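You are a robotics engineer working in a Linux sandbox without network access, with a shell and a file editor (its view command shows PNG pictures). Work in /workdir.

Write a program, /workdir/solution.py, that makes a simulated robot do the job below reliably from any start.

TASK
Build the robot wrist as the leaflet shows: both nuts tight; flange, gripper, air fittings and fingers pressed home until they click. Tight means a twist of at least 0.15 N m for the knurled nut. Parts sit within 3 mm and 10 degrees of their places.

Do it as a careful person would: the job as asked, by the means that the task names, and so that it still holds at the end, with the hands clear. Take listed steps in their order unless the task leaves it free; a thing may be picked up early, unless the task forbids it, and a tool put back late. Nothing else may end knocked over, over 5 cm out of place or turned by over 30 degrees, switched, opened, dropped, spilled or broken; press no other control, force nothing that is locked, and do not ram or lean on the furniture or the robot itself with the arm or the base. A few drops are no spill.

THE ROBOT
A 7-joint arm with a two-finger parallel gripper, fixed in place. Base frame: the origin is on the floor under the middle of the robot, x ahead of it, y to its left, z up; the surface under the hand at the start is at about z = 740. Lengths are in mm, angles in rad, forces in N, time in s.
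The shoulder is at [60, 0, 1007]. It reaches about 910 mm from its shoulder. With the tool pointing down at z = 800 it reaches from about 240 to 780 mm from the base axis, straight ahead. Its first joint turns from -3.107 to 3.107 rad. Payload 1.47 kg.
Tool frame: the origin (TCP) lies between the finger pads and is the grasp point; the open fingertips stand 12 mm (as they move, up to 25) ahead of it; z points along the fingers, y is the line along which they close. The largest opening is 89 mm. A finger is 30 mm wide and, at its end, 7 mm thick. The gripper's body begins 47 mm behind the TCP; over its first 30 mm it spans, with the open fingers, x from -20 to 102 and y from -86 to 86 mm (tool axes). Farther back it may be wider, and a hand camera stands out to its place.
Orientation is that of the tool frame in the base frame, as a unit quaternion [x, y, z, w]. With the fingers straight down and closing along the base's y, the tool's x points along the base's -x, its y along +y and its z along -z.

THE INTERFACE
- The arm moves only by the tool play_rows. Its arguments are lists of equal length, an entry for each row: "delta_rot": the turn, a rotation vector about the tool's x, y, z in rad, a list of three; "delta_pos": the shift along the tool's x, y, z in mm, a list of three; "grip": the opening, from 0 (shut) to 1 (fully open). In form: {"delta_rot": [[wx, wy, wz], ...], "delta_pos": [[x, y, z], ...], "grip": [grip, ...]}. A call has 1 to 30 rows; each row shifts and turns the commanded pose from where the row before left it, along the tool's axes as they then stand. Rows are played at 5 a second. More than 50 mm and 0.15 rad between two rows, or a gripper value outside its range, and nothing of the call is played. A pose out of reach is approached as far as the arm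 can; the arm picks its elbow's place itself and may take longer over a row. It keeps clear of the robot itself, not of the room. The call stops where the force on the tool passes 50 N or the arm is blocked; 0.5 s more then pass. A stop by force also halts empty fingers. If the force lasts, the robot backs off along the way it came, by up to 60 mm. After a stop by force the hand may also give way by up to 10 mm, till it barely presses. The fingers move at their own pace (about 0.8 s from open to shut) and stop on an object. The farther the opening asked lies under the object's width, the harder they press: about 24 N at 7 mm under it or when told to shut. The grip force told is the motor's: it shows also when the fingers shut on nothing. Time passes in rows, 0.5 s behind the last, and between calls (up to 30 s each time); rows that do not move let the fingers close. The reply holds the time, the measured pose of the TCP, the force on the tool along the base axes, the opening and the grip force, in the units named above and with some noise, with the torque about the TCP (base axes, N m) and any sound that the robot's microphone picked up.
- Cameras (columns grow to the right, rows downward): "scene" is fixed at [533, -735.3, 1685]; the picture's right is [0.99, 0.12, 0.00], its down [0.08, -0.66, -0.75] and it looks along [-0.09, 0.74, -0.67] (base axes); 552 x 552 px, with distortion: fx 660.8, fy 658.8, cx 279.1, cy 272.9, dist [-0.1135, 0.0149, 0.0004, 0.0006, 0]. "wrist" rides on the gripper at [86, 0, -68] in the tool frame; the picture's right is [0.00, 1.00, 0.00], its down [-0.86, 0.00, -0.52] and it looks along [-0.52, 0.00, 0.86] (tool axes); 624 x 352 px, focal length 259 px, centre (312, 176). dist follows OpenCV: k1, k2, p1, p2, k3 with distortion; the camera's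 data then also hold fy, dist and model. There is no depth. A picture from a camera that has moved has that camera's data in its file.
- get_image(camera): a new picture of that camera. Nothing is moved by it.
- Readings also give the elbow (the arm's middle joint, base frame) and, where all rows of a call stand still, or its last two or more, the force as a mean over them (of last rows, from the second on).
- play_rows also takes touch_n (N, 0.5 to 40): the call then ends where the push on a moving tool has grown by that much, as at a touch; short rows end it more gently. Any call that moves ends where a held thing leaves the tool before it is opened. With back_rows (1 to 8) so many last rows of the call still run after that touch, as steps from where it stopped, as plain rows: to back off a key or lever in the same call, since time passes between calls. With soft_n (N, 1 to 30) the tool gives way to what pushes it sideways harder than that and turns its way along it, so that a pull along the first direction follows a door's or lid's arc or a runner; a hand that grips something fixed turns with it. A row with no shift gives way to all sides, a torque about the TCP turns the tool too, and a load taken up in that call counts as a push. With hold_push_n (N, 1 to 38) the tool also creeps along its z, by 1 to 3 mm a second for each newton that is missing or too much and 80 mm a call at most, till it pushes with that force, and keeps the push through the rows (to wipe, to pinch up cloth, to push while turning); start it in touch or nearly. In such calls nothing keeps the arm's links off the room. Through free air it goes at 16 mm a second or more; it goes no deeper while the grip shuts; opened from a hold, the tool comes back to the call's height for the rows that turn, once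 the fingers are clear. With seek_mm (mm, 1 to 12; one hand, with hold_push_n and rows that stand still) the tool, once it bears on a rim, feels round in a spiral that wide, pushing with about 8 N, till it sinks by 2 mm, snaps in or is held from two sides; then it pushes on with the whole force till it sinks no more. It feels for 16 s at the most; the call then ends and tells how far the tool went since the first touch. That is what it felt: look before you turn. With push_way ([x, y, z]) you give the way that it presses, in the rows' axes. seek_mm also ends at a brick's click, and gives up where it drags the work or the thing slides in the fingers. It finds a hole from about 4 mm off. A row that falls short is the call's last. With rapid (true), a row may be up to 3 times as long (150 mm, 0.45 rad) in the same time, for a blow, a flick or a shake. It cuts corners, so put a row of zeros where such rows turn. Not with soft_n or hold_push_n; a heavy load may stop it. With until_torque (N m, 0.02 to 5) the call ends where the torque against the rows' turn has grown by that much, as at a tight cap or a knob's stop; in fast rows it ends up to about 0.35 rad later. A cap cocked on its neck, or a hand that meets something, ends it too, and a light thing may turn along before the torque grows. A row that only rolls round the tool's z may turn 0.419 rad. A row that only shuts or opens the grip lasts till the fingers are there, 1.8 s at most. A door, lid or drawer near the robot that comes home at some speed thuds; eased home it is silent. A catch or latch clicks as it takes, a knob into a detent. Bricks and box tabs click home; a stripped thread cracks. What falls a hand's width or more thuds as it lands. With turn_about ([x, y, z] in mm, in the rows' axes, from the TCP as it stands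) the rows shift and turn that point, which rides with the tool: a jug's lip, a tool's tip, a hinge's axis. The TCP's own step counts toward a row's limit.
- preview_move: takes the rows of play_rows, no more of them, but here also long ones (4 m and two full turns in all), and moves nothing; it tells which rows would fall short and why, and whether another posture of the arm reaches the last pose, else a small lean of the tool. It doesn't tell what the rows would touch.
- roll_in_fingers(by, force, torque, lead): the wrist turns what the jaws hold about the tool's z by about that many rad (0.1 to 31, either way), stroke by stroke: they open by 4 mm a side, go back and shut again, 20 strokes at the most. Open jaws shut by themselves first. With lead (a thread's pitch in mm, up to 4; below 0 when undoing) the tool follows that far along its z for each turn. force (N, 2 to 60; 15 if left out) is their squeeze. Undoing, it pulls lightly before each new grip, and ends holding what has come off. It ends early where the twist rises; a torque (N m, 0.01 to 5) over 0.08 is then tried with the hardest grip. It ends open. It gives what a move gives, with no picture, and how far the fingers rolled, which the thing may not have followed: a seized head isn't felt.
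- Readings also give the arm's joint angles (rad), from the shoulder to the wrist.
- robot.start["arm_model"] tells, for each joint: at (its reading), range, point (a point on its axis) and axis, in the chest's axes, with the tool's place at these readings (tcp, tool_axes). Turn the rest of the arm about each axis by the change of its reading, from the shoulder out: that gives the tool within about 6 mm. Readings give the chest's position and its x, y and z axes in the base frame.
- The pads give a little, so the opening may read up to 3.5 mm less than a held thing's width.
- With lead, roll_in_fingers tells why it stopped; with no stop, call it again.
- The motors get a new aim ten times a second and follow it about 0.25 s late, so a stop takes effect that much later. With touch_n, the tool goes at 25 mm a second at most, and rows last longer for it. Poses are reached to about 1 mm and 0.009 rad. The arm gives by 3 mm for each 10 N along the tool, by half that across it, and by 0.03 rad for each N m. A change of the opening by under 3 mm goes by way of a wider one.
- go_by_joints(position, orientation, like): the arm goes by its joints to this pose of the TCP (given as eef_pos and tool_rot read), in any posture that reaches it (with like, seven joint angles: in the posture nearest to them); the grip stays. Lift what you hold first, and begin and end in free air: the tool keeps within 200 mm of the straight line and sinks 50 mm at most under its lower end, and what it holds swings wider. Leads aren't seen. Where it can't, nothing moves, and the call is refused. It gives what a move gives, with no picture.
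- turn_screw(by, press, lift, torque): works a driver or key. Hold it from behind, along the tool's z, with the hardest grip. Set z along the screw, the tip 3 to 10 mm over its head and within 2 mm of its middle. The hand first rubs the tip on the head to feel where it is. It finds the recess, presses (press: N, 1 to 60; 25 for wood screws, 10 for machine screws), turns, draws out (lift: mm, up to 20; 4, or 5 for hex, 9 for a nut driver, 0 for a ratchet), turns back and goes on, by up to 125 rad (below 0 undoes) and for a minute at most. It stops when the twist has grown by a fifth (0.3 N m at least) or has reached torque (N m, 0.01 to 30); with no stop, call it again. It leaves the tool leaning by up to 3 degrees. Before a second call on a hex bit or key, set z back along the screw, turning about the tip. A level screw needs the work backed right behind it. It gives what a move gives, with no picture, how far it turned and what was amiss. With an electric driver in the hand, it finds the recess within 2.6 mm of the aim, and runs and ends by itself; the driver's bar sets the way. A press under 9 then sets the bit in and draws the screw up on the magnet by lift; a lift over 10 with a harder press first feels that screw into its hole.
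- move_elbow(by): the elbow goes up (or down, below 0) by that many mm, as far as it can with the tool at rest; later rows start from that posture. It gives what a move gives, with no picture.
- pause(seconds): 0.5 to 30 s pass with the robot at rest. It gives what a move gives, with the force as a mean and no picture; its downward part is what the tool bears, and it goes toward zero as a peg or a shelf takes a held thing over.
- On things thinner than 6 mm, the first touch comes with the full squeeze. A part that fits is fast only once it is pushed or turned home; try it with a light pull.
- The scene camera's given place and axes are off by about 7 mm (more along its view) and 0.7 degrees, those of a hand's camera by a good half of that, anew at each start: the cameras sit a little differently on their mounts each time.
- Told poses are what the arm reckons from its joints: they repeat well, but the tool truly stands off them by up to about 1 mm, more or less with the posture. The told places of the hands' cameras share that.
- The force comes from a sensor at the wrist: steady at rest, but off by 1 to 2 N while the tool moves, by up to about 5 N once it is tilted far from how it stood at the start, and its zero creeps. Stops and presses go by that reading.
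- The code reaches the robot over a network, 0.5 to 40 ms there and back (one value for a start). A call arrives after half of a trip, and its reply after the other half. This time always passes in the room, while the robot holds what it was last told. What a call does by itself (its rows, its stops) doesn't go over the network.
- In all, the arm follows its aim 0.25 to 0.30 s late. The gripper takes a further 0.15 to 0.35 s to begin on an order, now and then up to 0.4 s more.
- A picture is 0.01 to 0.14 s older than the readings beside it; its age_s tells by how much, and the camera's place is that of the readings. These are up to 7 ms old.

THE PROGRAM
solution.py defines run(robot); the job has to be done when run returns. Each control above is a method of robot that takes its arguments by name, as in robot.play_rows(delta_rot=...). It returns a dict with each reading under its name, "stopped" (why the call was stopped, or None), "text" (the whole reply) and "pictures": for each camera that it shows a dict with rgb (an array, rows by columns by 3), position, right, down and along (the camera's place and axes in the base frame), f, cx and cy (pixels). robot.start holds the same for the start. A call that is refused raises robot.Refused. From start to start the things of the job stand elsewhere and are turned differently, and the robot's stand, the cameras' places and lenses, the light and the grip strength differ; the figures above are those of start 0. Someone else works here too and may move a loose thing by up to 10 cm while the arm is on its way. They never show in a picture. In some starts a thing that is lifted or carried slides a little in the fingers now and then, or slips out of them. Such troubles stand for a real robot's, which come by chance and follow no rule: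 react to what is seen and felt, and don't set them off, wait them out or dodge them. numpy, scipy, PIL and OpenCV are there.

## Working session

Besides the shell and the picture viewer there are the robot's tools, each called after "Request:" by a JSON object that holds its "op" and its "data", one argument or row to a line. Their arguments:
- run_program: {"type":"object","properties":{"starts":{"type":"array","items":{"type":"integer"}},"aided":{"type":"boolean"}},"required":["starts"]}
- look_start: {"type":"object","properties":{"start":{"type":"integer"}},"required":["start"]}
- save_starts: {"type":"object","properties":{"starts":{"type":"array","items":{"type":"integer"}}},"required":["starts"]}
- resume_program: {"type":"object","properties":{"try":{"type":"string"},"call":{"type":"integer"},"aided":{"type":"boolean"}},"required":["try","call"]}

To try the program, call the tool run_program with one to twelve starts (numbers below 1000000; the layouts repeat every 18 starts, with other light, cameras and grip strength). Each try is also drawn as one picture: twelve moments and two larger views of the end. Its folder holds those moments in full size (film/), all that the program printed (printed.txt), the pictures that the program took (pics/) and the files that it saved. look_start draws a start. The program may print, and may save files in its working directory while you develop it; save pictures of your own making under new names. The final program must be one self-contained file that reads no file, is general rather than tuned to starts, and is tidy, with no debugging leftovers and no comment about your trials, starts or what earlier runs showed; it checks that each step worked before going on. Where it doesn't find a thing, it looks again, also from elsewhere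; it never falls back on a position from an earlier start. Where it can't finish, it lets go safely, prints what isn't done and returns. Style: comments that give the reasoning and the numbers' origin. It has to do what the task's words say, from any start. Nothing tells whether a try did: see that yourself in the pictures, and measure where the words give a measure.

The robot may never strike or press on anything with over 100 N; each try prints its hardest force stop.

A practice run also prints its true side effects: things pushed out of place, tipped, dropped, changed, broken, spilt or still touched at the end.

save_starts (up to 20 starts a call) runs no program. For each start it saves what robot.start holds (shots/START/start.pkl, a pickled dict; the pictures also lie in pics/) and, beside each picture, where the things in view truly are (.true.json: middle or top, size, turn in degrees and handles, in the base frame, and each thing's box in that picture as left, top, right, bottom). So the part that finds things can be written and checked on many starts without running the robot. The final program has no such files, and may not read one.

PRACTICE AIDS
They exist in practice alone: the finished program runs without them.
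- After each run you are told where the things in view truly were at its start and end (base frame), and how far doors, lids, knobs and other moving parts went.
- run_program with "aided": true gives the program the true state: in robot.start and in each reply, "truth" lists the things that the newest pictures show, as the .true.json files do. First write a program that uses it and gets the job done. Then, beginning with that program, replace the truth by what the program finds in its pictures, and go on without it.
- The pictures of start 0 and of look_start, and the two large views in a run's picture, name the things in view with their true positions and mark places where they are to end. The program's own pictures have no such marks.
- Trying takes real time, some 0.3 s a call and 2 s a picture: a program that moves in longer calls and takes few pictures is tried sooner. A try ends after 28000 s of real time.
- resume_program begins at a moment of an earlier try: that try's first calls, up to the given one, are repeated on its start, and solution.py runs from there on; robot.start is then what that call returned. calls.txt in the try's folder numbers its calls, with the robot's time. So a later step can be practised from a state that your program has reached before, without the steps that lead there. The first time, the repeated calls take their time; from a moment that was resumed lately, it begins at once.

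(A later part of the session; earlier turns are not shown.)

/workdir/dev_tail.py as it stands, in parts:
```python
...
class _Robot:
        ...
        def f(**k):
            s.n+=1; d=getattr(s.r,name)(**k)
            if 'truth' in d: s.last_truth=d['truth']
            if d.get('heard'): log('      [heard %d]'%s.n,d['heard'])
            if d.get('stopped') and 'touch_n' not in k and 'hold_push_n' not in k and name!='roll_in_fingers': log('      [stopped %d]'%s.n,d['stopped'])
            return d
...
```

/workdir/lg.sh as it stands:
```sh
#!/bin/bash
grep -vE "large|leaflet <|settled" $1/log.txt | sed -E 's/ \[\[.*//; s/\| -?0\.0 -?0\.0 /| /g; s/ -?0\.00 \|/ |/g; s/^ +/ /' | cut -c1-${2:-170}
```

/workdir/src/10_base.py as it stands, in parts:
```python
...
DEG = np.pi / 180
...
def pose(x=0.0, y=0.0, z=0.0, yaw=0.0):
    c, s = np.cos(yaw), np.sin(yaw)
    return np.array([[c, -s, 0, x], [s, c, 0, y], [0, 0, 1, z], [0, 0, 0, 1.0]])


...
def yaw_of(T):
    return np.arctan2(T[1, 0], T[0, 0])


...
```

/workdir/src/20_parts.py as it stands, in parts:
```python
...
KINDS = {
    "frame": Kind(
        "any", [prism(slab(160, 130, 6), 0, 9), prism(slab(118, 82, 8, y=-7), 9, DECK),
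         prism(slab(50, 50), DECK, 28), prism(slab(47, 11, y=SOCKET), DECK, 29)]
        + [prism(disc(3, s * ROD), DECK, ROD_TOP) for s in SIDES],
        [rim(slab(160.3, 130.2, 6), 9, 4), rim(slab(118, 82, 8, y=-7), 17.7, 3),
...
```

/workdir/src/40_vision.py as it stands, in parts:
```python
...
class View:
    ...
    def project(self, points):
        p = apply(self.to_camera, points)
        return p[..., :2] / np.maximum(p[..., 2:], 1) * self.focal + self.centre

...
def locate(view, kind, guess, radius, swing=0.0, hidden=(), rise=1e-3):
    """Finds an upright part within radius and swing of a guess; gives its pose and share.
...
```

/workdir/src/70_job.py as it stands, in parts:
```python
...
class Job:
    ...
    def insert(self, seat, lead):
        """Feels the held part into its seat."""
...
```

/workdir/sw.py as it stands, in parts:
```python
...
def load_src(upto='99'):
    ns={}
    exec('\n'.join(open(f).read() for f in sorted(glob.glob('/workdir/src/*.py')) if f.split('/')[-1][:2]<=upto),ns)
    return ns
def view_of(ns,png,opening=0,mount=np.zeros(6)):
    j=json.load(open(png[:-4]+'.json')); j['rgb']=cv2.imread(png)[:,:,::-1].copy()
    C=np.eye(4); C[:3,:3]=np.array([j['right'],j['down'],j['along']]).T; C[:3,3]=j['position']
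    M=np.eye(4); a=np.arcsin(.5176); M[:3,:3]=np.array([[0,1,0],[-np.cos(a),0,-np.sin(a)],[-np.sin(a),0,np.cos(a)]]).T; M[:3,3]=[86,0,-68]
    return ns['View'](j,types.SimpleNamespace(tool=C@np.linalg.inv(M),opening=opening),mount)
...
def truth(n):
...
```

```bash
cd /workdir && ./lg.sh runs/019_start9 200 | head -230
```

```text
STEP 0 stepper motor call 0 t 0.00
mount [-3.21  5.86 -4.42] [ 0.31 -0.24 -0.1 ] 0.92
STOCK missing [] strays ['tool flange'] least 0.29 cpu 30
 seen <-0.69 0.24 | -5.4> 0.88
 plug [0.27 0.25 0.26  inf]
 seen <0.51 -0.04 | -0.3> 0.70
 plug [0.24 0.26  inf 0.28]
 grip: lean 0.00 roll 40.67 room 34.48
 gripped 42.20 24.10 [-0.07 -0.16 -0.15] <0.10 -0.13 -0.58 | 0.0 -0.1 0.1>
 landing 3.29 73.82 13.32
 in hand -0.12 0.66 42.20
 frame <0.34 -0.12 | 0.1> 0.90
 base only <0.00 0.00 | 0.0> 0.89
 touch [ 0.28 -0.43 10.  ] [ 0.   0.  -2.2]
 push 8 {'seek_mm': 3} [-0.42 -0.4  29.8 ] [ 0.55 -0.77  4.63] {'the tool went since the first touch': [-0.8, 0.8, -0.2]}
 in hand 0.12 0.73 41.50
TROUBLE stepper motor the arm fell short of its aim
 touch [ 0.34 -0.05  0.2 ] [-0.3 -0.1 -3. ]
STOCK missing [] strays [] least 0.26 cpu 49
 seen <0.67 1.09 | -5.9> 0.77
 plug [0.01 0.29 0.29 0.2 ]
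 grip: lean 0.00 roll 40.80 room 34.48
 gripped 41.50 24.20 [ 0.1   0.01 -0.16] <0.06 0.06 -0.88 | -0.0 0.1 0.1>
 landing 3.86 -106.18 13.12
 in hand -1.26 0.70 41.50
 frame <-0.26 0.02 | -0.1> 0.86
 base only <-0.00 0.00 | -0.0> 0.86
 touch [-0.48 -0.23 10.76] [ 0.   0.  -3.1]
 push 8 {'seek_mm': 3} [-0.48  0.07 21.26] [-0.49  0.36  4.34] {'the tool went since the first touch': [-0.8, -0.2, 0.1]}
 frame <0.09 -0.50 | 0.1> 0.85
 base only <-0.08 -0.06 | 0.0> 0.88 top only <0.13 0.16 | -0.6> 0.71
 fitted <0.33 0.14 | -0.4> 0.64 latched 0
 truth
STEP 1 driver board call 130 t 246.30
 seen <-0.63 0.91 | -0.7> 0.58
 grip: lean 0.00 roll -62.79 room 25.72
 gripped 1.70 19.80 [ 0.32  0.06 -0.14] <0.36 0.20 -0.15 | -0.0 0.2 -0.0>
 landing 10.27 -107.45 3.34
 in hand -0.45 0.54 1.70
 frame <0.32 0.23 | -0.0> 0.89
 base only <-0.07 -0.18 | 0.1> 0.85 top only <0.50 0.21 | -0.3> 0.83
 touch [-0.16  0.26 -0.1 ] [-0.1 -0.1  0.2]
 frame <-0.30 0.30 | -0.2> 0.81
 base only <0.03 -0.36 | 0.3> 0.90 top only <-0.03 0.10 | -0.1> 0.80
 fitted <0.60 -0.46 | -3.6> 0.58 latched 0
 truth
STEP 2 long spacer call 147 t 273.00
 seen <0.17 -0.07 | 0.0> 0.94
 grip: lean 4.00 roll 0.00 room 38.08
 gripped 17.70 24.40 [ 0.01 -0.26  0.14] <0.32 0.17 -0.41 | 0.0 -0.1 0.2>
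 landing 6.12 66.93 6.00
 in hand 1.36 0.69 17.70
 frame <0.32 -0.88 | 0.4> 0.80
 base only <-0.13 0.08 | -0.0> 0.91 top only <0.42 -0.52 | 0.5> 0.65
 touch [-1.14  0.74 -1.26] [-0.3 -0.3  2. ]
 frame <-0.26 0.08 | 0.0> 0.73
 base only <-0.17 0.03 | -0.0> 0.95 top only <0.56 -0.85 | 0.2> 0.61
 fitted <0.04 0.49 | 0.0> 0.58 latched 0
 truth
STEP 3 long spacer call 166 t 308.00
 seen <-0.98 1.61 | -0.0> 1.00
 grip: lean 0.00 roll 30.00 room 17.47
 gripped 17.70 24.40 [ 0.08 -0.04 -0.07] <-0.37 0.21 -0.25 | -0.1 -0.2 0.2>
 landing 6.33 72.17 5.83
 in hand -0.25 0.75 17.70
 frame <0.41 0.15 | -0.1> 0.70
 base only <0.06 0.03 | -0.0> 0.94 top only <-0.42 -1.46 | 0.4> 0.62
 touch [-0.37  0.2   0.  ] [ 0.2 -0.1  0.4]
 frame <-0.20 -0.25 | -0.0> 0.84
 base only <0.06 0.07 | 0.0> 1.00 top only <-0.51 0.42 | 0.7> 0.66
 fitted <-0.32 0.51 | 0.0> 0.65 latched 0
 truth
STEP 4 motor plate call 184 t 339.00
 seen <-1.44 0.97 | -0.1> 0.87
 grip: lean 0.00 roll 52.78 room 8.51
 gripped 52.00 23.90 [ 0.15 -0.19  0.  ] <-0.10 0.14 -0.12 | -0.1 -0.2 -0.2>
 landing 23.94 73.71 0.71
 in hand -0.29 0.49 52.00
 frame <0.06 -0.03 | 0.1> 0.60
 base only <0.19 0.31 | -0.3> 0.93 top only <0.07 -0.28 | 0.6> 0.54
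 touch [-0.01  0.28  0.2 ] [ 0.6 -0.3  0.4]
 frame <-0.16 0.05 | 0.1> 0.71
 base only <-0.05 0.26 | -0.1> 0.98 top only <0.34 -0.60 | 0.4> 0.69
 fitted <0.34 -0.09 | 0.2> 0.78 latched 0
 truth
STEP 5 shaft coupling call 201 t 367.40
 seen <0.07 0.57 | -18.4> 0.72
 grip: lean 0.00 roll 15.00 room 21.96
 gripped 20.10 23.60 [ 0.03 -0.28  0.04] <0.31 -0.03 0.25 | -0.1 -0.1 0.1>
 landing 6.09 70.34 6.09
 in hand 0.79 0.62 20.10
 frame <0.14 0.17 | -0.1> 0.58
 base only <0.05 0.15 | 0.1> 0.95 top only <-0.67 -1.01 | -0.2> 0.62
 touch [-0.04  0.7   9.8 ] [ 0.2 -0.1  0.4]
 push 8 {'seek_mm': 3} [-0.31  0.39 59.8 ] [-0.99 -0.67  4.72] {'stopped': 'stopped in row 5: it sank and bears again, or is held from two sides; ', 'the tool went since the first touch': [-0.4, -0.3,
 frame <-0.53 0.07 | -0.0> 0.67
 base only <0.31 -0.02 | 0.1> 1.00 top only <0.08 0.03 | 0.3> 0.57
 fitted <0.28 -0.11 | -24.9> 0.55 latched 0
 truth
STEP 6 output shaft call 219 t 397.60
 seen <0.47 0.44 | -79.2> 0.79
 grip: lean 0.00 roll -45.00 room 26.66
 gripped 9.50 23.90 [ 0.09 -0.26 -0.04] <0.26 0.12 0.16 | 0.2 0.0 -0.1>
 landing 5.72 40.34 6.18
 in hand 18.78 0.39 9.50
 frame <-0.16 -0.27 | -0.0> 0.71
 base only <0.44 0.29 | 0.1> 0.96 top only <0.03 -0.45 | 0.0> 0.55
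 touch [-0.01  0.42 -3.18] [ 0.1 -0.2 -0.4]
 frame <0.32 0.13 | 0.0> 0.67
 base only <0.04 0.08 | 0.1> 0.93 top only <0.20 0.25 | 4.0> 0.75
 fitted <0.26 0.21 | -7.8> 0.74 latched 0
 truth
STEP 7 short spacer call 236 t 427.60
 seen <0.08 0.04 | 0.0> 0.96
 grip: lean 0.00 roll 0.00 room 36.32
 gripped 18.00 24.20 [ 0.21 -0.1  -0.06] <0.29 -0.32 0.25 | -0.0 -0.3 0.0>
 landing 5.66 6.34 6.07
 in hand 0.48 0.57 18.00
 frame <-0.03 -0.12 | -0.1> 0.65
 base only <-0.03 0.16 | 0.1> 0.96 top only <0.76 0.24 | -7.0> 0.44
 touch [-0.43  0.45  0.1 ] [ 0.2 -0.2  0.2]
 frame <-0.03 0.04 | -0.1> 0.69
 base only <0.15 0.11 | 0.2> 0.94 top only <0.02 0.15 | -0.8> 0.54
 fitted <-0.03 -0.05 | 0.0> 0.72 latched 0
 truth
STEP 8 short spacer call 253 t 455.20
 seen <1.55 0.18 | -0.0> 0.94
 grip: lean 0.00 roll 0.00 room 43.11
 gripped 17.70 23.90 [ 0.3  -0.12  0.03] <0.03 0.20 -0.35 | 0.2 -0.0 -0.3>
 landing 5.78 -6.40 5.92
 in hand 0.30 0.60 17.70
 frame <0.51 0.10 | 0.1> 0.68
 base only <-0.26 0.02 | -0.0> 0.96 top only <-0.27 0.25 | -0.5> 0.59
 touch [-0.36 -0.15  0.1 ] [ 0.2 -0.2  0.4]
 frame <0.05 0.01 | -0.0> 0.72
 base only <-0.15 0.31 | -0.1> 0.98 top only <-0.21 0.20 | -0.2> 0.61
 fitted <0.44 -0.48 | 0.0> 0.68 latched 0
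 truth
STEP 9 bearing plate call 270 t 487.80
 seen <-0.67 -1.09 | -0.1> 0.62
 grip: lean 0.00 roll 57.42 room 8.52
 gripped 52.00 23.80 [ 0.19 -0.23 -0.12] <-0.24 0.03 -0.02 | 0.0 -0.3 0.0>
 landing 2.72 73.75 16.99
 in hand 0.63 0.56 52.00
 frame <-0.29 0.01 | -0.1> 0.58
 base only <-0.00 0.34 | 0.2> 0.78 top only <0.11 0.21 | -0.4> 0.56
 touch [-0.06  0.18  0.2 ] [ 0.1 -0.2  0.2]
 frame <-0.62 -0.19 | 0.3> 0.60
 base only <-0.04 0.42 | -0.2> 0.98 top only <0.82 -0.56 | 0.1> 0.60
 fitted <0.77 -0.37 | 0.1> 0.50 latched 0
 truth
STEP 10 ball bearing call 287 t 514.90
 seen <0.32 -1.33 | 0.0> 0.84
 grip: lean 0.00 roll 15.00 room 12.79
 gripped 25.80 23.90 [ 0.21 -0.25 -0.03] <0.31 0.16 0.14 | -0.2 -0.1 0.2>
 landing 4.60 -21.76 7.77
 in hand -0.41 0.43 25.80
 frame <1.33 0.60 | -0.1> 0.60
 base only <-0.16 -0.46 | 0.0> 0.95 top only <0.02 0.29 | -0.0> 0.68
 touch [-0.2   0.08  3.8 ] [ 0.2 -0.4 -0.4]
 push 8 {'seek_mm': 3} [ 0.01  0.8  92.8 ] [-0.96 -0.47  7.22] {'the tool went since the first touch': [0.2, 0.2, 0.0]}
 touch [-0.05 -0.02  1.8 ] [-4.1 -0.8  2.2]
 push 8 {'seek_mm': 3} [-1.95 -0.13 93.21] [ 0.56 -1.96  7.22] {'the tool went since the first touch': [-2.5, 0.9, 0.3]}
 in hand -0.07 0.69 25.80
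 frame <-0.82 -0.17 | -0.3> 0.76
 base only <0.27 -0.19 | 0.3> 1.00 top only <0.02 0.08 | -0.5> 0.75
 fitted <-0.00 0.08 | 0.0> 0.80 latched 0
 truth
STEP 11 knurled nut call 309 t 578.00
 seen <-1.29 -0.15 | -0.0> 0.93
 grip: lean 8.00 roll 0.00 room 50.00
 gripped 0.00 19.40 [ 0.23 -0.25 -0.14] <-0.38 0.26 -0.18 | 0.1 0.0 0.0>
TROUBLE knurled nut the fingers shut to 0.0 mm
STOCK missing [] strays [] least 0.53 cpu 61
 seen <-1.27 -1.45 | 0.0> 0.86
 grip: lean 24.00 roll 0.00 room 50.00
 gripped 22.10 24.80 [ 0.16 -0.22 -0.18] <-0.15 -0.02 0.43 | -0.1 0.2 -0.1>
 landing 6.59 73.06 5.55
 in hand 0.28 0.61 22.10
 frame <-0.43 0.01 | 0.1> 0.73
 base only <0.06 0.07 | 0.1> 1.00 top only <0.06 0.25 | -1.1> 0.59
 touch [-0.57 -0.07  0.2 ] [-0.2  0.2 -0.2]
 roll 725.90 [-0.04 -0.28] 2.07 32.60 {'fingers rolled': 18.85, 'strokes': 7}
 roll 796.20 [ 0.26 -0.08] -0.23 32.60 {'fingers rolled': 18.85, 'strokes': 7}
 roll 861.80 [ 0.06 -0.48] -0.23 33.30 {'stopped': 'it turns too hard, or the strokes slip, at about 0.24 N m', 'fingers rolled': 7.505, 'strokes': 7}
 roll 939.10 [-0.04 -0.68] -1.23 33.70 {'fingers rolled': 11.694, 'strokes': 8}
 roll 954.80 [ 0.56 -1.08] -1.33 32.60 {'stopped': 'the twist at the wrist rose to the torque asked for', 'fingers rolled': 0.908, 'strokes': 2}
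 frame <0.18 -0.32 | -0.3> 0.71
 base only <0.02 0.10 | 0.0> 0.99 top only <-0.23 0.31 | -1.2> 0.67
 fitted <-0.36 0.52 | 0.0> 0.62 latched 0
 truth
STEP 12 knurled nut call 382 t 957.30
 seen <-0.60 0.63 | -0.0> 0.89
 grip: lean 0.00 roll 0.00 room 14.93
 gripped 22.10 23.50 [0.39 0.   0.08] <-0.31 0.24 -0.07 | 0.1>
 landing 9.15 4.06 3.37
 in hand -0.30 0.71 22.10
 frame <0.61 0.82 | -0.4> 0.60
 base only <0.13 -0.87 | 0.2> 1.00 top only <-0.21 0.21 | -0.3> 0.58
 touch [-0.23 -0.3  -0.2 ] [ 0.3 -0.1  0.2]
 roll 1043.00 [-0.39 -0.09] 4.37 32.60 {'fingers rolled': 18.326, 'strokes': 7}
 roll 1104.20 [-0.89 -0.49] 2.77 32.60 {'fingers rolled': 15.708, 'strokes': 6}
 roll 1148.00 [-0.29  0.01] 1.97 32.60 {'stopped': 'the twist at the wrist rose to the torque asked for', 'fingers rolled': 4.049, 'strokes': 5}
 roll 1188.70 [-0.59  0.01] 1.77 32.60 {'stopped': 'the twist at the wrist rose to the torque asked for', 'fingers rolled': 3.526, 'strokes': 5}
 roll 1260.60 [-0.89  0.11] -0.23 32.60 {'fingers rolled': 15.341, 'strokes': 7}
 roll 1304.30 [-0.19  0.31] -0.23 32.60 {'stopped': 'the twist at the wrist rose to the torque asked for', 'fingers rolled': 1.798, 'strokes': 6}
 roll 1370.20 [-0.69 -0.79] -0.83 32.60 {'fingers rolled': 8.168, 'strokes': 8}
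 roll 1417.30 [-0.89  0.31] -1.03 33.70 {'stopped': 'the twist at the wrist rose to the torque asked for', 'fingers rolled': 4.625, 'strokes': 5}
TROUBLE knurled nut it doesn't come tight
 roll 1454.40 [-0.29  0.01] -1.13 32.60 {'stopped': 'the twist at the wrist rose to the torque asked for', 'fingers rolled': 1.972, 'strokes': 5}
 roll 1515.70 [-1.09  0.21] -1.83 32.60 {'stopped': 'the twist at the wrist rose to the torque asked for', 'fingers rolled': 6.842, 'strokes': 8}
 roll 1556.60 [-0.79 -0.19] -3.63 33.70 {'stopped': 'the twist at the wrist rose to the torque asked for', 'fingers rolled': 4.695, 'strokes': 5}
 roll 1569.70 [-0.69 -1.29] -3.63 32.30 {'stopped': 'the twist at the wrist rose to the torque asked for', 'fingers rolled': 0.017, 'strokes': 2}
 frame <-0.80 -0.63 | 0.7> 0.87
 base only <-0.29 -0.21 | -0.2> 0.98 top only <0.04 -0.04 | -0.2> 0.80
 fitted <0.07 -0.38 | 0.0> 0.68 latched 0
 truth
STEP 13 tool flange call 423 t 1572.10
STOCK missing [] strays [] least 0.56 cpu 70
 seen <-0.57 0.65 | -81.2> 0.80
 grip: lean 0.00 roll 15.00 room 35.71
 gripped 39.40 24.20 [ 0.58 -0.03  0.09] <0.23 0.08 -0.17 | 0.0 -0.2 -0.1>
 landing 4.22 45.06 8.92
 in hand 0.44 0.62 39.40
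 frame <0.13 -0.06 | 0.2> 0.74
 base only <-0.24 -0.23 | -0.2> 1.00 top only <0.11 0.31 | 0.2> 0.67
 touch [-0.23  0.13  6.4 ] [ 0.6 -0.3 -0.8]
 [heard 471] snap
 push 8 {'seek_mm': 3} [ -0.03   0.74 102.1 ] [-0.46 -0.19  3.73] {'stopped': 'stopped in row 5: it sank and bears again, or is held from two sides; ', 'the tool went since the first touch': [0.0, 0.0
 frame <0.42 -0.18 | -0.1> 0.66
```

View /workdir/runs/019_start9/film.png

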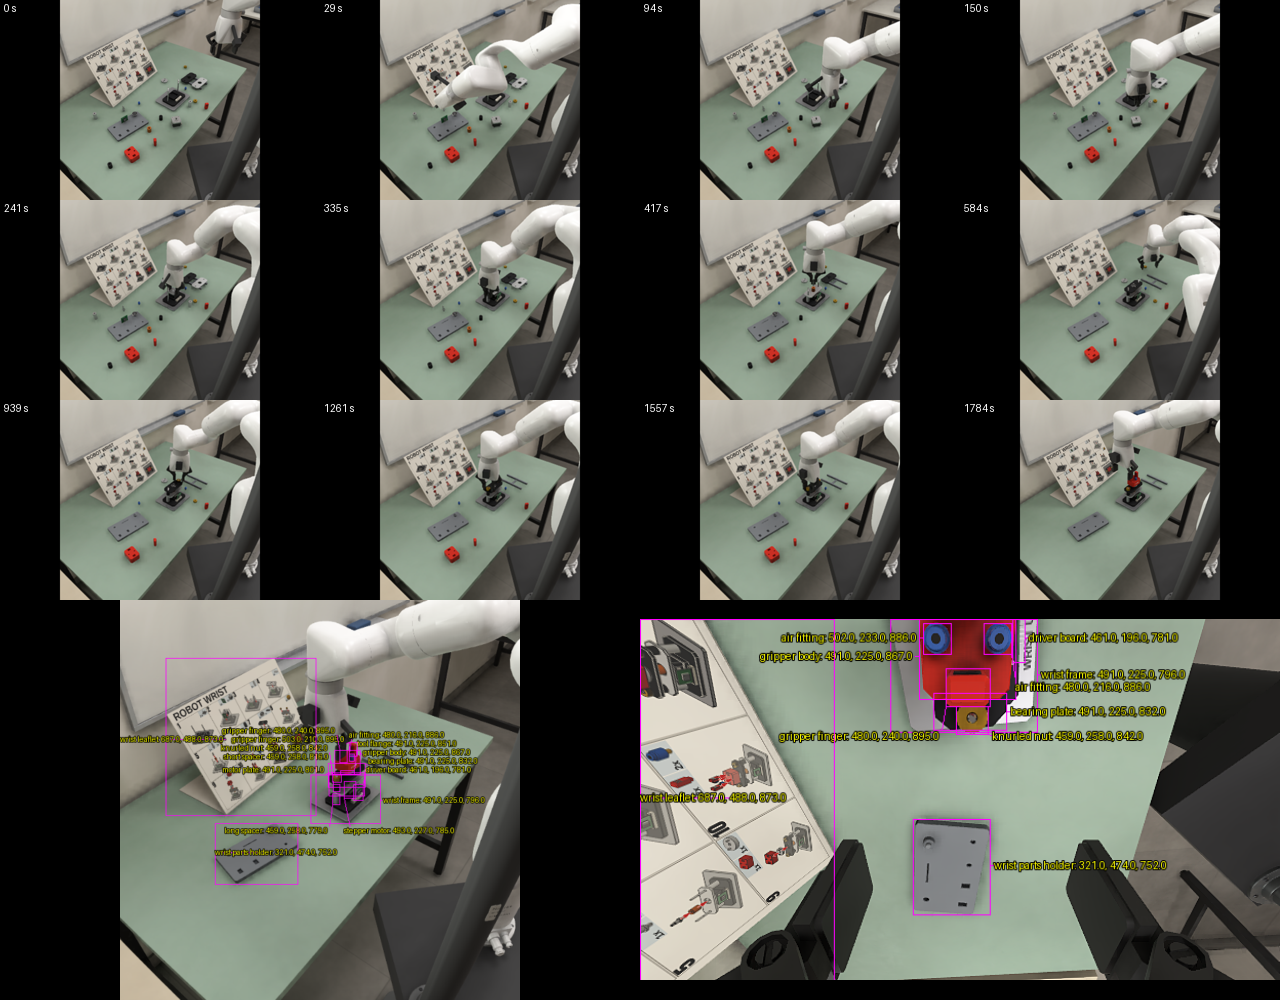

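```bash
cd /workdir && ./lg.sh runs/019_start9 150 | tail -n +230 | grep -v "base only"; echo ======; ./lg.sh runs/019_start14 150 | grep -vE "base only|landing|gripped|grip:" | head -120
```

```text
 frame <0.42 -0.18 | -0.1> 0.66
 fitted <0.14 0.15 | -5.3> 0.61 latched 1
 truth
STEP 14 gripper body call 475 t 1638.80
 seen <-0.24 -0.23 | -3.3> 0.84
 grip: lean 0.00 roll 46.72 room 35.63
 gripped 45.90 23.60 [0.55 0.01 0.19] <0.13 0.05 -0.45 | 0.1 0.1 -0.0>
 landing 3.46 78.72 12.84
 in hand 0.69 0.51 45.90
 frame <-0.39 0.09 | -0.1> 0.55
 [heard 488] snap
 touch [-0.22  0.71  0.1 ] [ 1.1  1.2 -0.9]
 frame <0.98 0.16 | 0.0> 0.74
 fitted <0.02 -0.03 | -0.2> 0.76 latched 2
 truth
STEP 15 air fitting call 492 t 1668.20
 seen <-0.55 1.46 | -0.0> 0.75
 grip: lean 0.00 roll 60.00 room 14.56
 gripped 11.90 24.10 [ 0.67 -0.08  0.06] <0.30 0.41 -0.26 | 0.0 0.1 0.1>
 landing 10.86 4.17 2.68
 in hand -0.13 0.43 11.90
 frame <-0.29 0.52 | 0.6> 0.60
 [heard 505] snap
 touch [-0.82  0.24 -0.2 ] [-0.5  0.1  1. ]
 frame <-0.08 0.22 | -0.8> 0.61
 fitted <0.00 -0.49 | 0.0> 0.84 latched 3
 truth []
STEP 16 air fitting call 509 t 1694.70
 seen <-0.27 -1.10 | -0.0> 0.88
 grip: lean 0.00 roll 0.00 room 29.63
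 gripped 11.90 24.00 [ 0.64 -0.05  0.02] <-0.16 0.14 0.44 | 0.2 -0.2 -0.1>
 landing 13.40 -41.37 2.02
 in hand -0.23 0.57 11.90
 frame <-0.32 0.26 | -1.2> 0.47
 touch [0.14 0.24 5.8 ] [ 0.2 -0.5  0.4]
 [heard 523] snap
 push 8 {'seek_mm': 3} [ -0.87 -13.99 135.2 ] [-1.49 -1.1   5.77] {'stopped': 'stopped in row 5: it sank and bears again, or is held from two sides; '
 frame <0.12 0.11 | 1.4> 0.46
 fitted <0.15 0.10 | 0.0> 0.76 latched 4
 truth []
STEP 17 gripper finger call 527 t 1724.60
 seen <-0.16 -1.00 | 0.2> 0.74
 grip: lean 0.00 roll 10.72 room 50.00
 gripped 18.00 24.50 [ 0.49 -0.04 -0.1 ] <0.35 0.05 0.05 | 0.0 -0.1 0.2>
 landing 8.57 76.82 3.98
 in hand 0.70 0.39 18.00
 frame <0.15 -0.79 | -0.3> 0.67
 [heard 540] snap
 touch [-0.48  0.34  0.  ] [0.2 0.3 1. ]
 frame <-0.30 -0.22 | 0.5> 0.65
 fitted <-0.18 0.29 | 1.9> 0.87 latched 5
 truth []
STEP 18 gripper finger call 544 t 1753.90
 seen <1.11 0.35 | -4.1> 0.70
 grip: lean 0.00 roll -16.27 room 50.00
 gripped 18.00 23.60 [ 0.54 -0.15 -0.02] <0.26 -0.40 0.05 | -0.0 -0.2 0.0>
 landing 8.75 81.04 3.91
 in hand 0.51 0.65 18.00
 frame <-0.17 0.03 | 0.2> 0.61
 [heard 557] snap
 touch [-0.21  0.67  0.  ] [ 1.4  0.1 -1.4]
 frame <-0.07 0.06 | -0.5> 0.61
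 fitted <-0.31 0.50 | 6.3> 0.60 latched 6
 truth []
END latched 6 t 1784.50
======
STEP 0 stepper motor call 0 t 0.00
mount [-1.43  0.48  6.09] [ 0.01 -0.3   0.24] 0.93
STOCK missing [] strays [] least 0.39 cpu 28
 seen <5.44 -1.62 | 0.4> 0.81
 plug [0.06  inf  inf 0.32]
 in hand 4.77 0.82 42.00
 frame <0.43 -0.11 | -0.0> 1.00
 touch [-0.42  0.01  9.03] [ 0.4  0.  -3.3]
 push 8 {'seek_mm': 3} [-1.15 -0.48 19.63] [-0.1   0.32  4.43] {'the tool went since the first touch': [-0.7, 0.8, 0.0]}
 frame <-0.42 -0.73 | 0.3> 0.90
 fitted <-0.25 -0.14 | 1.4> 0.91 latched 0
 truth
STEP 1 driver board call 70 t 135.50
 seen <-0.05 0.59 | -0.5> 0.65
 in hand -0.18 0.51 1.60
 frame <-0.13 -0.28 | 0.2> 0.92
 touch [-0.11  0.46 -0.2 ] [ 0.2 -0.2  0.5]
 frame <0.19 0.51 | -0.1> 0.73
 fitted <-1.33 -1.01 | -0.6> 0.76 latched 0
 truth
STEP 2 long spacer call 87 t 166.50
 seen <-1.18 -0.32 | 0.0> 0.73
 in hand 0.44 0.81 18.00
 frame <-0.29 0.06 | 0.1> 0.85
 touch [-0.74  0.06 -0.  ] [-0.2  0.   0.3]
 frame <0.14 -0.29 | -0.0> 0.80
 fitted <0.85 -0.31 | -0.0> 0.48 latched 0
 truth
STEP 3 long spacer call 105 t 199.40
 seen <0.07 0.45 | 0.0> 0.81
 in hand 0.62 0.75 18.00
 frame <0.12 -0.09 | -0.4> 0.74
 touch [-0.78  0.06  0.1 ] [0.8 0.7 0.2]
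 frame <-0.22 -0.13 | -0.0> 0.84
 fitted <0.23 -0.21 | -0.0> 0.73 latched 0
 truth
STEP 4 motor plate call 123 t 231.90
 seen <0.09 -0.54 | -0.4> 0.88
 in hand 0.35 0.59 52.00
 frame <-0.29 0.29 | 0.1> 0.70
 touch [-0.16  0.51 -0.3 ] [-0.2 -0.1  0. ]
 frame <0.46 0.02 | 0.1> 0.84
 fitted <0.26 0.01 | -0.3> 0.86 latched 0
 truth
STEP 5 shaft coupling call 140 t 260.90
 seen <0.32 0.81 | 71.1> 0.65
 seen <-0.48 -0.14 | 23.7> 0.74
 in hand 0.28 0.61 19.90
 frame <0.06 -0.54 | 0.1> 0.85
 touch [-0.6   0.78 10.3 ] [0.2 0.3 0.4]
 push 8 {'seek_mm': 3} [ 2.53  4.11 66.81] [-0.64 -1.28  7.41] {'stopped': 'stopped in row 5: it sank and bears again, or is held from two sides; ', '
 touch [0.15 0.29 7.9 ] [0.5 0.8 0.4]
 push 8 {'seek_mm': 3} [ 1.24  6.69 65.8 ] [1.32 0.92 7.45] {'stopped': 'stopped in row 5: it sank and bears again, or is held from two sides; ', 'the
 in hand 9.33 0.54 19.60
 frame <0.35 0.01 | -0.3> 0.71
 fitted <-0.54 3.03 | -15.7> 0.58 latched 0
 truth
STEP 6 output shaft call 165 t 321.30
 seen <1.56 0.59 | -9.0> 0.85
 in hand 5.54 0.53 9.60
 frame <-0.28 -0.08 | 0.1> 0.77
 touch [ 0.15  0.17 -3.94] [ 0.6 -0.2 -0.3]
 frame <0.14 -0.09 | 0.0> 0.72
 fitted <-2.70 -0.25 | -5.4> 0.45 latched 0
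 truth
STEP 7 short spacer call 182 t 349.50
 seen <-0.13 0.80 | -0.0> 1.00
 in hand -0.53 0.60 17.60
 frame <-0.59 0.29 | 0.1> 0.69
 touch [-0.15  0.39 23.6 ] [ 0.1  0.3 -0.2]
 push 8 {'seek_mm': 3} [45.68 -0.18 63.9 ] [-1.02  0.76  5.53] {'stopped': 'stopped in row 5: it sank and bears again, or is held from two sides; ', '
 frame <0.37 -0.41 | -0.3> 0.74
 fitted <0.01 0.12 | -0.0> 0.94 latched 0
 truth
STEP 8 short spacer call 200 t 388.10
 seen <-0.38 -0.23 | 0.0> 0.97
 in hand -0.18 0.68 18.00
 frame <0.64 -0.23 | -0.2> 0.72
 touch [-0.46  0.4   0.4 ] [0.6 0.6 0.3]
 frame <0.17 -0.01 | 0.2> 0.73
 fitted <0.05 0.05 | -0.0> 0.94 latched 0
 truth
STEP 9 bearing plate call 217 t 415.90
 seen <0.11 -1.89 | -0.3> 0.89
 in hand 0.25 0.67 52.00
 frame <-1.07 -0.10 | -0.2> 0.64
 touch [-0.11  0.12  0.  ] [ 0.3  0.3 -0.1]
 frame <0.66 0.36 | 0.2> 0.73
 fitted <0.33 -0.44 | -0.7> 0.75 latched 0
 truth
STEP 10 ball bearing call 234 t 443.50
 seen <0.16 -2.01 | 0.0> 0.95
 in hand -0.37 0.83 25.90
 frame <-0.00 -0.07 | -0.2> 0.71
 touch [-0.18  0.22  2.7 ] [-0.2  0.5  0.4]
 push 8 {'seek_mm': 3} [-1.65 -0.57 93.8 ] [-1.56  1.29  6.97] {'stopped': 'stopped in row 5: it sank and bears again, or is held from two sides; ', '
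 in hand -0.59 0.54 25.90
 touch [-0.35 -0.19  2.9 ] [0.1 0.5 0.1]
 push 8 {'seek_mm': 3} [-1.62  0.24 93.8 ] [-1.37  1.12  7.21] {'stopped': 'stopped in row 5: it sank and bears again, or is held from two sides; ', '
 in hand -0.38 0.82 25.90
 touch [-1.06 -0.2   2.8 ] [ 0.1  0.5 -0.2]
 push 8 {'seek_mm': 3} [-0.33 -0.84 94.  ] [-1.61  0.48  7.  ] {'stopped': 'stopped in row 5: it sank and bears again, or is held from two sides; ', '
 in hand -0.50 0.83 25.90
TROUBLE ball bearing it stops 3 mm over its seat
 touch [-0.54  0.3   0.1 ] [ 0.1  0.1 -0.4]
STOCK missing ['ball bearing'] strays [] least 0.66 cpu 41
TROUBLE ball bearing it is not in sight
STOCK missing ['ball bearing'] strays [] least 0.68 cpu 47
TROUBLE ball bearing it is not in sight
STOCK missing ['ball bearing'] strays [] least 0.70 cpu 55
TROUBLE ball bearing it is not in sight
STOCK missing ['ball bearing'] strays [] least 0.74 cpu 62
TROUBLE ball bearing it is not in sight
FAILED Traceback (most recent call last):
 File "solution.py", line 1555, in run
 job.step(*STEPS[k])
 ~~~~~~~~^^^^^^^^^^^
 File "solution.py", line 1475, in step
 self.persist(name, self.add, name, *place)
 ~~~~~~~~~~~~^^^^^^^^^^^^^^^^^^^^^^^^^^^^^^
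```

View /workdir/runs/019_start9/shown.png

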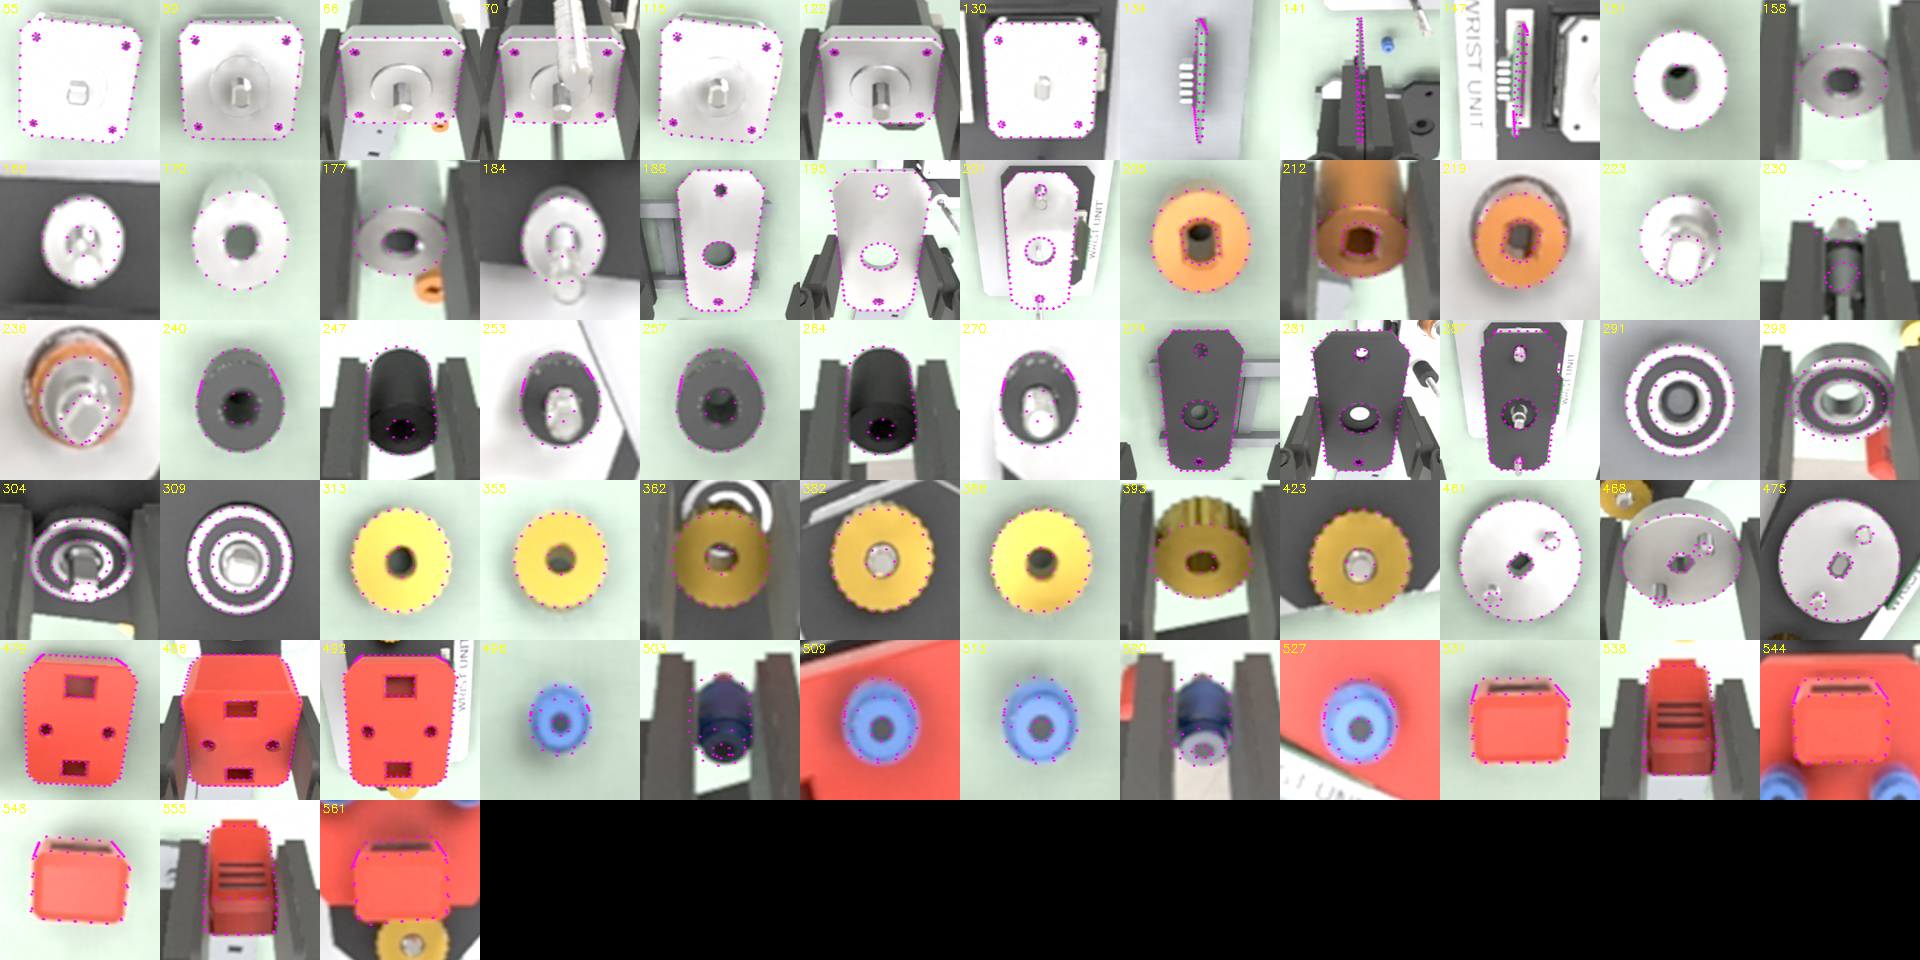

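```bash
cd /workdir && ls runs/019_start9/pics | head -20; ls runs/019_start9/pics | wc -l; sed -n 195,222p runs/019_start9/calls.txt | cut -c1-220; cat runs/019_start9/printed.txt | tail -20; python3 -c "
from sw import *
for t in truth(9): print(t['name'],t['centre'],t.get('size'),t.get('yaw'),t.get('tilt'))"
```

```text
000_scene.json
000_scene.png
000_wrist.json
000_wrist.png
001_scene.json
001_scene.png
006_wrist.json
006_wrist.png
009_wrist.json
009_wrist.png
013_wrist.json
013_wrist.png
016_wrist.json
016_wrist.png
020_wrist.json
020_wrist.png
023_wrist.json
023_wrist.png
026_wrist.json
026_wrist.png
228
195 354.9 s get_image
196 356.7 s play_rows
197 363.4 s play_rows
198 364.6 s play_rows
199 365.9 s play_rows
200 367.4 s play_rows
201 367.4 s get_image
202 369.3 s play_rows
203 371.6 s go_by_joints
204 374.5 s play_rows
205 374.5 s get_image
206 376.4 s play_rows
207 378.6 s play_rows
208 379.9 s play_rows
209 382.2 s play_rows
210 384.3 s go_by_joints
211 386.0 s play_rows
212 386.1 s get_image
213 387.9 s play_rows
214 390.7 s play_rows
215 393.8 s play_rows
216 395.1 s play_rows
217 396.2 s play_rows
218 397.6 s play_rows
219 397.6 s get_image
220 399.4 s play_rows
221 402.3 s go_by_joints
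222 404.4 s play_rows
stepper motor: the arm fell short of its aim
knurled nut: the fingers shut to 0.0 mm
knurled nut: it doesn't come tight
wrist frame [492.0, 225.0, 796.0] [160.0, 130.0, 113.0] -46.0 0
stepper motor [303.0, 239.0, 765.0] [42.0, 49.0, 51.0] -176.0 0
driver board [344.0, 490.0, 765.0] [36.0, 8.0, 42.0] -57.0 2
long spacer [421.0, 145.0, 759.0] [18.0, 18.0, 38.0] -118.0 0
short spacer [105.0, 553.0, 752.0] [18.0, 18.0, 24.0] -154.0 0
long spacer [396.0, 641.0, 759.0] [18.0, 18.0, 38.0] -138.0 0
short spacer [347.0, 311.0, 752.0] [18.0, 18.0, 24.0] -20.0 0
motor plate [603.0, 40.0, 755.0] [114.0, 52.0, 6.0] -49.0 0
bearing plate [663.0, 93.0, 756.0] [114.0, 52.0, 8.0] -49.0 0
shaft coupling [278.0, 376.0, 752.0] [20.0, 20.0, 24.0] 35.0 0
output shaft [433.0, 497.0, 759.0] [16.0, 16.0, 38.0] -110.0 0
ball bearing [381.0, 440.0, 763.0] [26.0, 26.0, 8.0] -57.0 0
knurled nut [452.0, 107.0, 747.0] [22.0, 22.0, 13.0] 6.0 0
knurled nut [805.0, 83.0, 747.0] [22.0, 22.0, 13.0] -20.0 0
tool flange [666.0, 247.0, 749.0] [40.0, 40.0, 17.0] -26.0 0
gripper body [146.0, 461.0, 755.0] [56.0, 46.0, 30.0] 33.0 0
```

```bash
cd /workdir && ./lg.sh runs/019_start0 150 | grep -vE "base only|landing|gripped|grip:| frame |truth" | head -90; grep -n "stopped" runs/019_start16/log.txt runs/019_start0/log.txt | cut -c1-260 | head
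```

```text
STEP 0 stepper motor call 0 t 0.00
mount [0.05 1.16 4.54] [ 0.25  0.07 -0.04] 0.90
STOCK missing [] strays [] least 0.41 cpu 28
 seen <1.16 1.78 | -5.6> 0.86
 plug [0.09 0.33 0.32 0.31]
 in hand -0.28 0.75 42.20
 touch [0.21 0.08 0.3 ] [ 0.3  0.6 -2.7]
 fitted <0.15 -0.19 | 0.1> 0.56 latched 0
STEP 1 driver board call 68 t 117.50
 seen <-1.03 0.74 | -0.7> 0.81
 in hand 8.24 0.75 1.50
 touch [ 0.22 -0.22 -1.04] [-0.3  0.5 -0.1]
 fitted <-1.14 -1.79 | -9.6> 0.76 latched 0
STEP 2 long spacer call 85 t 148.60
 seen <-1.16 -0.79 | 0.0> 0.98
 in hand 0.21 0.79 17.90
 touch [ 0.57 -0.15 24.5 ] [ 0.2  1.4 -0.8]
 push 8 {'seek_mm': 3} [47.09 -0.65 19.81] [-1.51  1.18  5.7 ] {'stopped': 'stopped in row 5: it sank and bears again, or is held from two sides; ', '
 fitted <0.17 0.51 | -0.0> 0.54 latched 0
STEP 3 long spacer call 103 t 189.30
 seen <-0.84 -1.53 | 0.0> 1.00
 in hand 0.48 0.77 17.90
 touch [ 0.92 -0.41 23.7 ] [-0.4  1.  -0.2]
 push 8 {'seek_mm': 3} [-44.65  -0.94  19.8 ] [-1.85  1.32  5.91] {'stopped': 'stopped in row 5: it sank and bears again, or is held from two sides; '
 fitted <-0.73 -0.14 | -0.0> 0.40 latched 0
STEP 4 motor plate call 121 t 230.30
 seen <0.77 0.19 | 0.1> 0.89
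 in hand 0.31 0.63 52.10
 touch [-0.28 -0.47 -0.  ] [0.7 1.  0.4]
 fitted <-0.93 0.05 | -0.0> 0.78 latched 0
STEP 5 shaft coupling call 138 t 260.90
 seen <0.32 0.17 | -55.8> 0.66
 in hand 0.41 0.65 20.10
 touch [-0.02 -0.12 10.1 ] [-0.1  0.1  0.1]
 push 8 {'seek_mm': 3} [ 0.79 -0.36 57.91] [-0.96 -0.94  7.25] {'stopped': 'stopped in row 5: it sank and bears again, or is held from two sides; ', '
 fitted <0.70 -0.67 | -10.1> 0.57 latched 0
STEP 6 output shaft call 156 t 309.00
 seen <-0.25 -1.25 | -62.1> 0.65
 in hand 15.75 0.39 9.50
 touch [-0.08 -0.44 -3.75] [ 0.1  0.  -0.4]
 fitted <0.24 -0.27 | -5.8> 0.82 latched 0
STEP 7 short spacer call 173 t 339.00
 seen <0.37 -0.02 | -0.0> 1.00
 in hand 0.01 0.57 17.50
 touch [ 0.27 -0.24 47.2 ] [ 0.3  0.6 -0.1]
 push 8 {'seek_mm': 3} [47.35  0.41 64.  ] [-1.11  0.24  5.3 ] {'stopped': 'stopped in row 5: it sank and bears again, or is held from two sides; ', '
 fitted <0.68 0.77 | -0.0> 0.70 latched 0
STEP 8 short spacer call 191 t 376.50
 seen <-0.85 0.48 | 0.0> 0.95
 in hand -0.39 0.50 17.90
 touch [ 0.54 -0.32  0.2 ] [-0.2  0.3  0.6]
 fitted <-0.15 0.53 | 0.0> 0.74 latched 0
STEP 9 bearing plate call 208 t 405.50
 seen <1.39 -1.54 | 0.1> 0.75
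 in hand 0.40 0.77 52.10
 touch [ 0.14 -0.33 22.9 ] [-0.4  0.4  0.8]
 push 8 {'seek_mm': 3} [ 1.38  0.13 86.9 ] [ 0.03 -0.55  6.31] {'the tool went since the first touch': [-1.1, 0.0, -1.0]}
 fitted <-0.24 -0.29 | 0.7> 0.62 latched 0
STEP 10 ball bearing call 227 t 452.30
 seen <0.75 -2.85 | 0.0> 0.78
 [heard 236] thud
 [stopped 236] the held thing left the tool; the commanded pose is now the measured one
TROUBLE ball bearing the arm met something: the held thing left the tool; the commanded pose is now the measured one
STOCK missing [] strays [] least 0.33 cpu 41
 seen <-2.81 -3.95 | 0.0> 0.23
TROUBLE ball bearing it is not where it was
STOCK missing [] strays [] least 0.18 cpu 47
 seen <-2.62 -3.76 | 0.0> 0.22
TROUBLE ball bearing it is not where it was
STOCK missing [] strays [] least 0.10 cpu 55
 seen <-2.62 -3.93 | 0.0> 0.24
TROUBLE ball bearing it is not where it was
STOCK missing ['ball bearing'] strays ['ball bearing'] least 0.71 cpu 62
TROUBLE ball bearing it is not in sight
FAILED Traceback (most recent call last):
 File "solution.py", line 1555, in run
 job.step(*STEPS[k])
 ~~~~~~~~^^^^^^^^^^^
 File "solution.py", line 1475, in step
 self.persist(name, self.add, name, *place)
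 ~~~~~~~~~~~~^^^^^^^^^^^^^^^^^^^^^^^^^^^^^^
 File "solution.py", line 1465, in persist
 return action(*arguments)
 File "solution.py", line 1456, in add
 raise Trouble("it is not in sight")
<run_path>.Trouble: it is not in sight

runs/019_start16/log.txt:19:      [stopped 60] the held thing left the tool; the commanded pose is now the measured one
runs/019_start0/log.txt:48:   push 8 {'seek_mm': 3} [47.09 -0.65 19.81] [-1.51  1.18  5.7 ] {'stopped': 'stopped in row 5: it sank and bears again, or is held from two sides; ', 'the tool went since the first touch': [-1.0, 0.3, -0.3]}
runs/019_start0/log.txt:62:   push 8 {'seek_mm': 3} [-44.65  -0.94  19.8 ] [-1.85  1.32  5.91] {'stopped': 'stopped in row 5: it sank and bears again, or is held from two sides; ', 'the tool went since the first touch': [-0.8, 0.9, -0.3]}
runs/019_start0/log.txt:89:   push 8 {'seek_mm': 3} [ 0.79 -0.36 57.91] [-0.96 -0.94  7.25] {'stopped': 'stopped in row 5: it sank and bears again, or is held from two sides; ', 'the tool went since the first touch': [-0.7, 1.5, -11.1]}
runs/019_start0/log.txt:116:   push 8 {'seek_mm': 3} [47.35  0.41 64.  ] [-1.11  0.24  5.3 ] {'stopped': 'stopped in row 5: it sank and bears again, or is held from two sides; ', 'the tool went since the first touch': [-1.8, -0.8, -0.2]}
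runs/019_start0/log.txt:154:      [stopped 236] the held thing left the tool; the commanded pose is now the measured one
```

```bash
cd /workdir && cat >> sw.py <<'E'
def pic_of(d):
    """call number -> picture file"""
    calls=[int(l.split()[0]) for l in open(d+'/calls.txt') if 'get_image' in l]
    pics=sorted(f for f in glob.glob(d+'/pics/*.png') if not f.split('/')[-1].startswith('000'))
    return dict(zip(calls,pics))
def rectify(ns,view,T,z,half,size=300):
    g=(np.arange(size)+.5)/size*2*half-half
    P=np.dstack([*np.meshgrid(g,-g),np.full((size,size),z)])
    return ns['sample'](view.rgb[:,:,::-1].copy(),view.project(ns['apply'](T,P)))
E
cat > tmp/k.py <<'E'
import sys; sys.path.insert(0,'.')
from sw import *
ns=load_src(); ns['log']=lambda *a:0; globals().update(ns)
rows=[]
for n in (0,9,14):
    d=f'runs/019_start{n}'; P=pic_of(d); row=[]
    for k,name in ((5,'shaft coupling'),(6,'output shaft'),(13,'tool flange')):
        try: st=pickle.load(open(f'{d}/state{k:02d}.pkl','rb'))
        except: row.append(np.zeros((300,300,3),np.uint8)); continue
        t=[t for t in truth(n) if t['name']==name][0]
        T=pose(*t['centre'][:2],740,t['yaw']*DEG); kind=KINDS[name]
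        best=None
        for c in [c for c in P if c>st['n']][:16]:
            v=view_of(ns,P[c],89,st['job']['mount'][1])
            if np.hypot(*(v.camera[:2,3]-T[:2,3]))<50 and v.camera[2,3]<900: best=v; break
        F,s=locate(best,kind,T,2,0); F=pose(*F[:3,3],yaw_of(T))
        z,half={5:(24,11),6:(38,8),13:(10,21)}[k]
        row.append(rectify(ns,best,F,z,half))
        print(n,name,t['yaw'],s)
    rows.append(np.hstack(row))
cv2.imwrite('tmp/a.png',np.vstack(rows))
E
python3 tmp/k.py
```

```text
0 shaft coupling -38.0 0.5540540540540541
0 output shaft -24.0 0.6612903225806451
9 shaft coupling 35.0 0.7702702702702703
9 output shaft -110.0 0.7258064516129032
9 tool flange -26.0 0.8636363636363636
14 shaft coupling 110.0 0.6486486486486487
14 output shaft -122.0 0.8548387096774194
```

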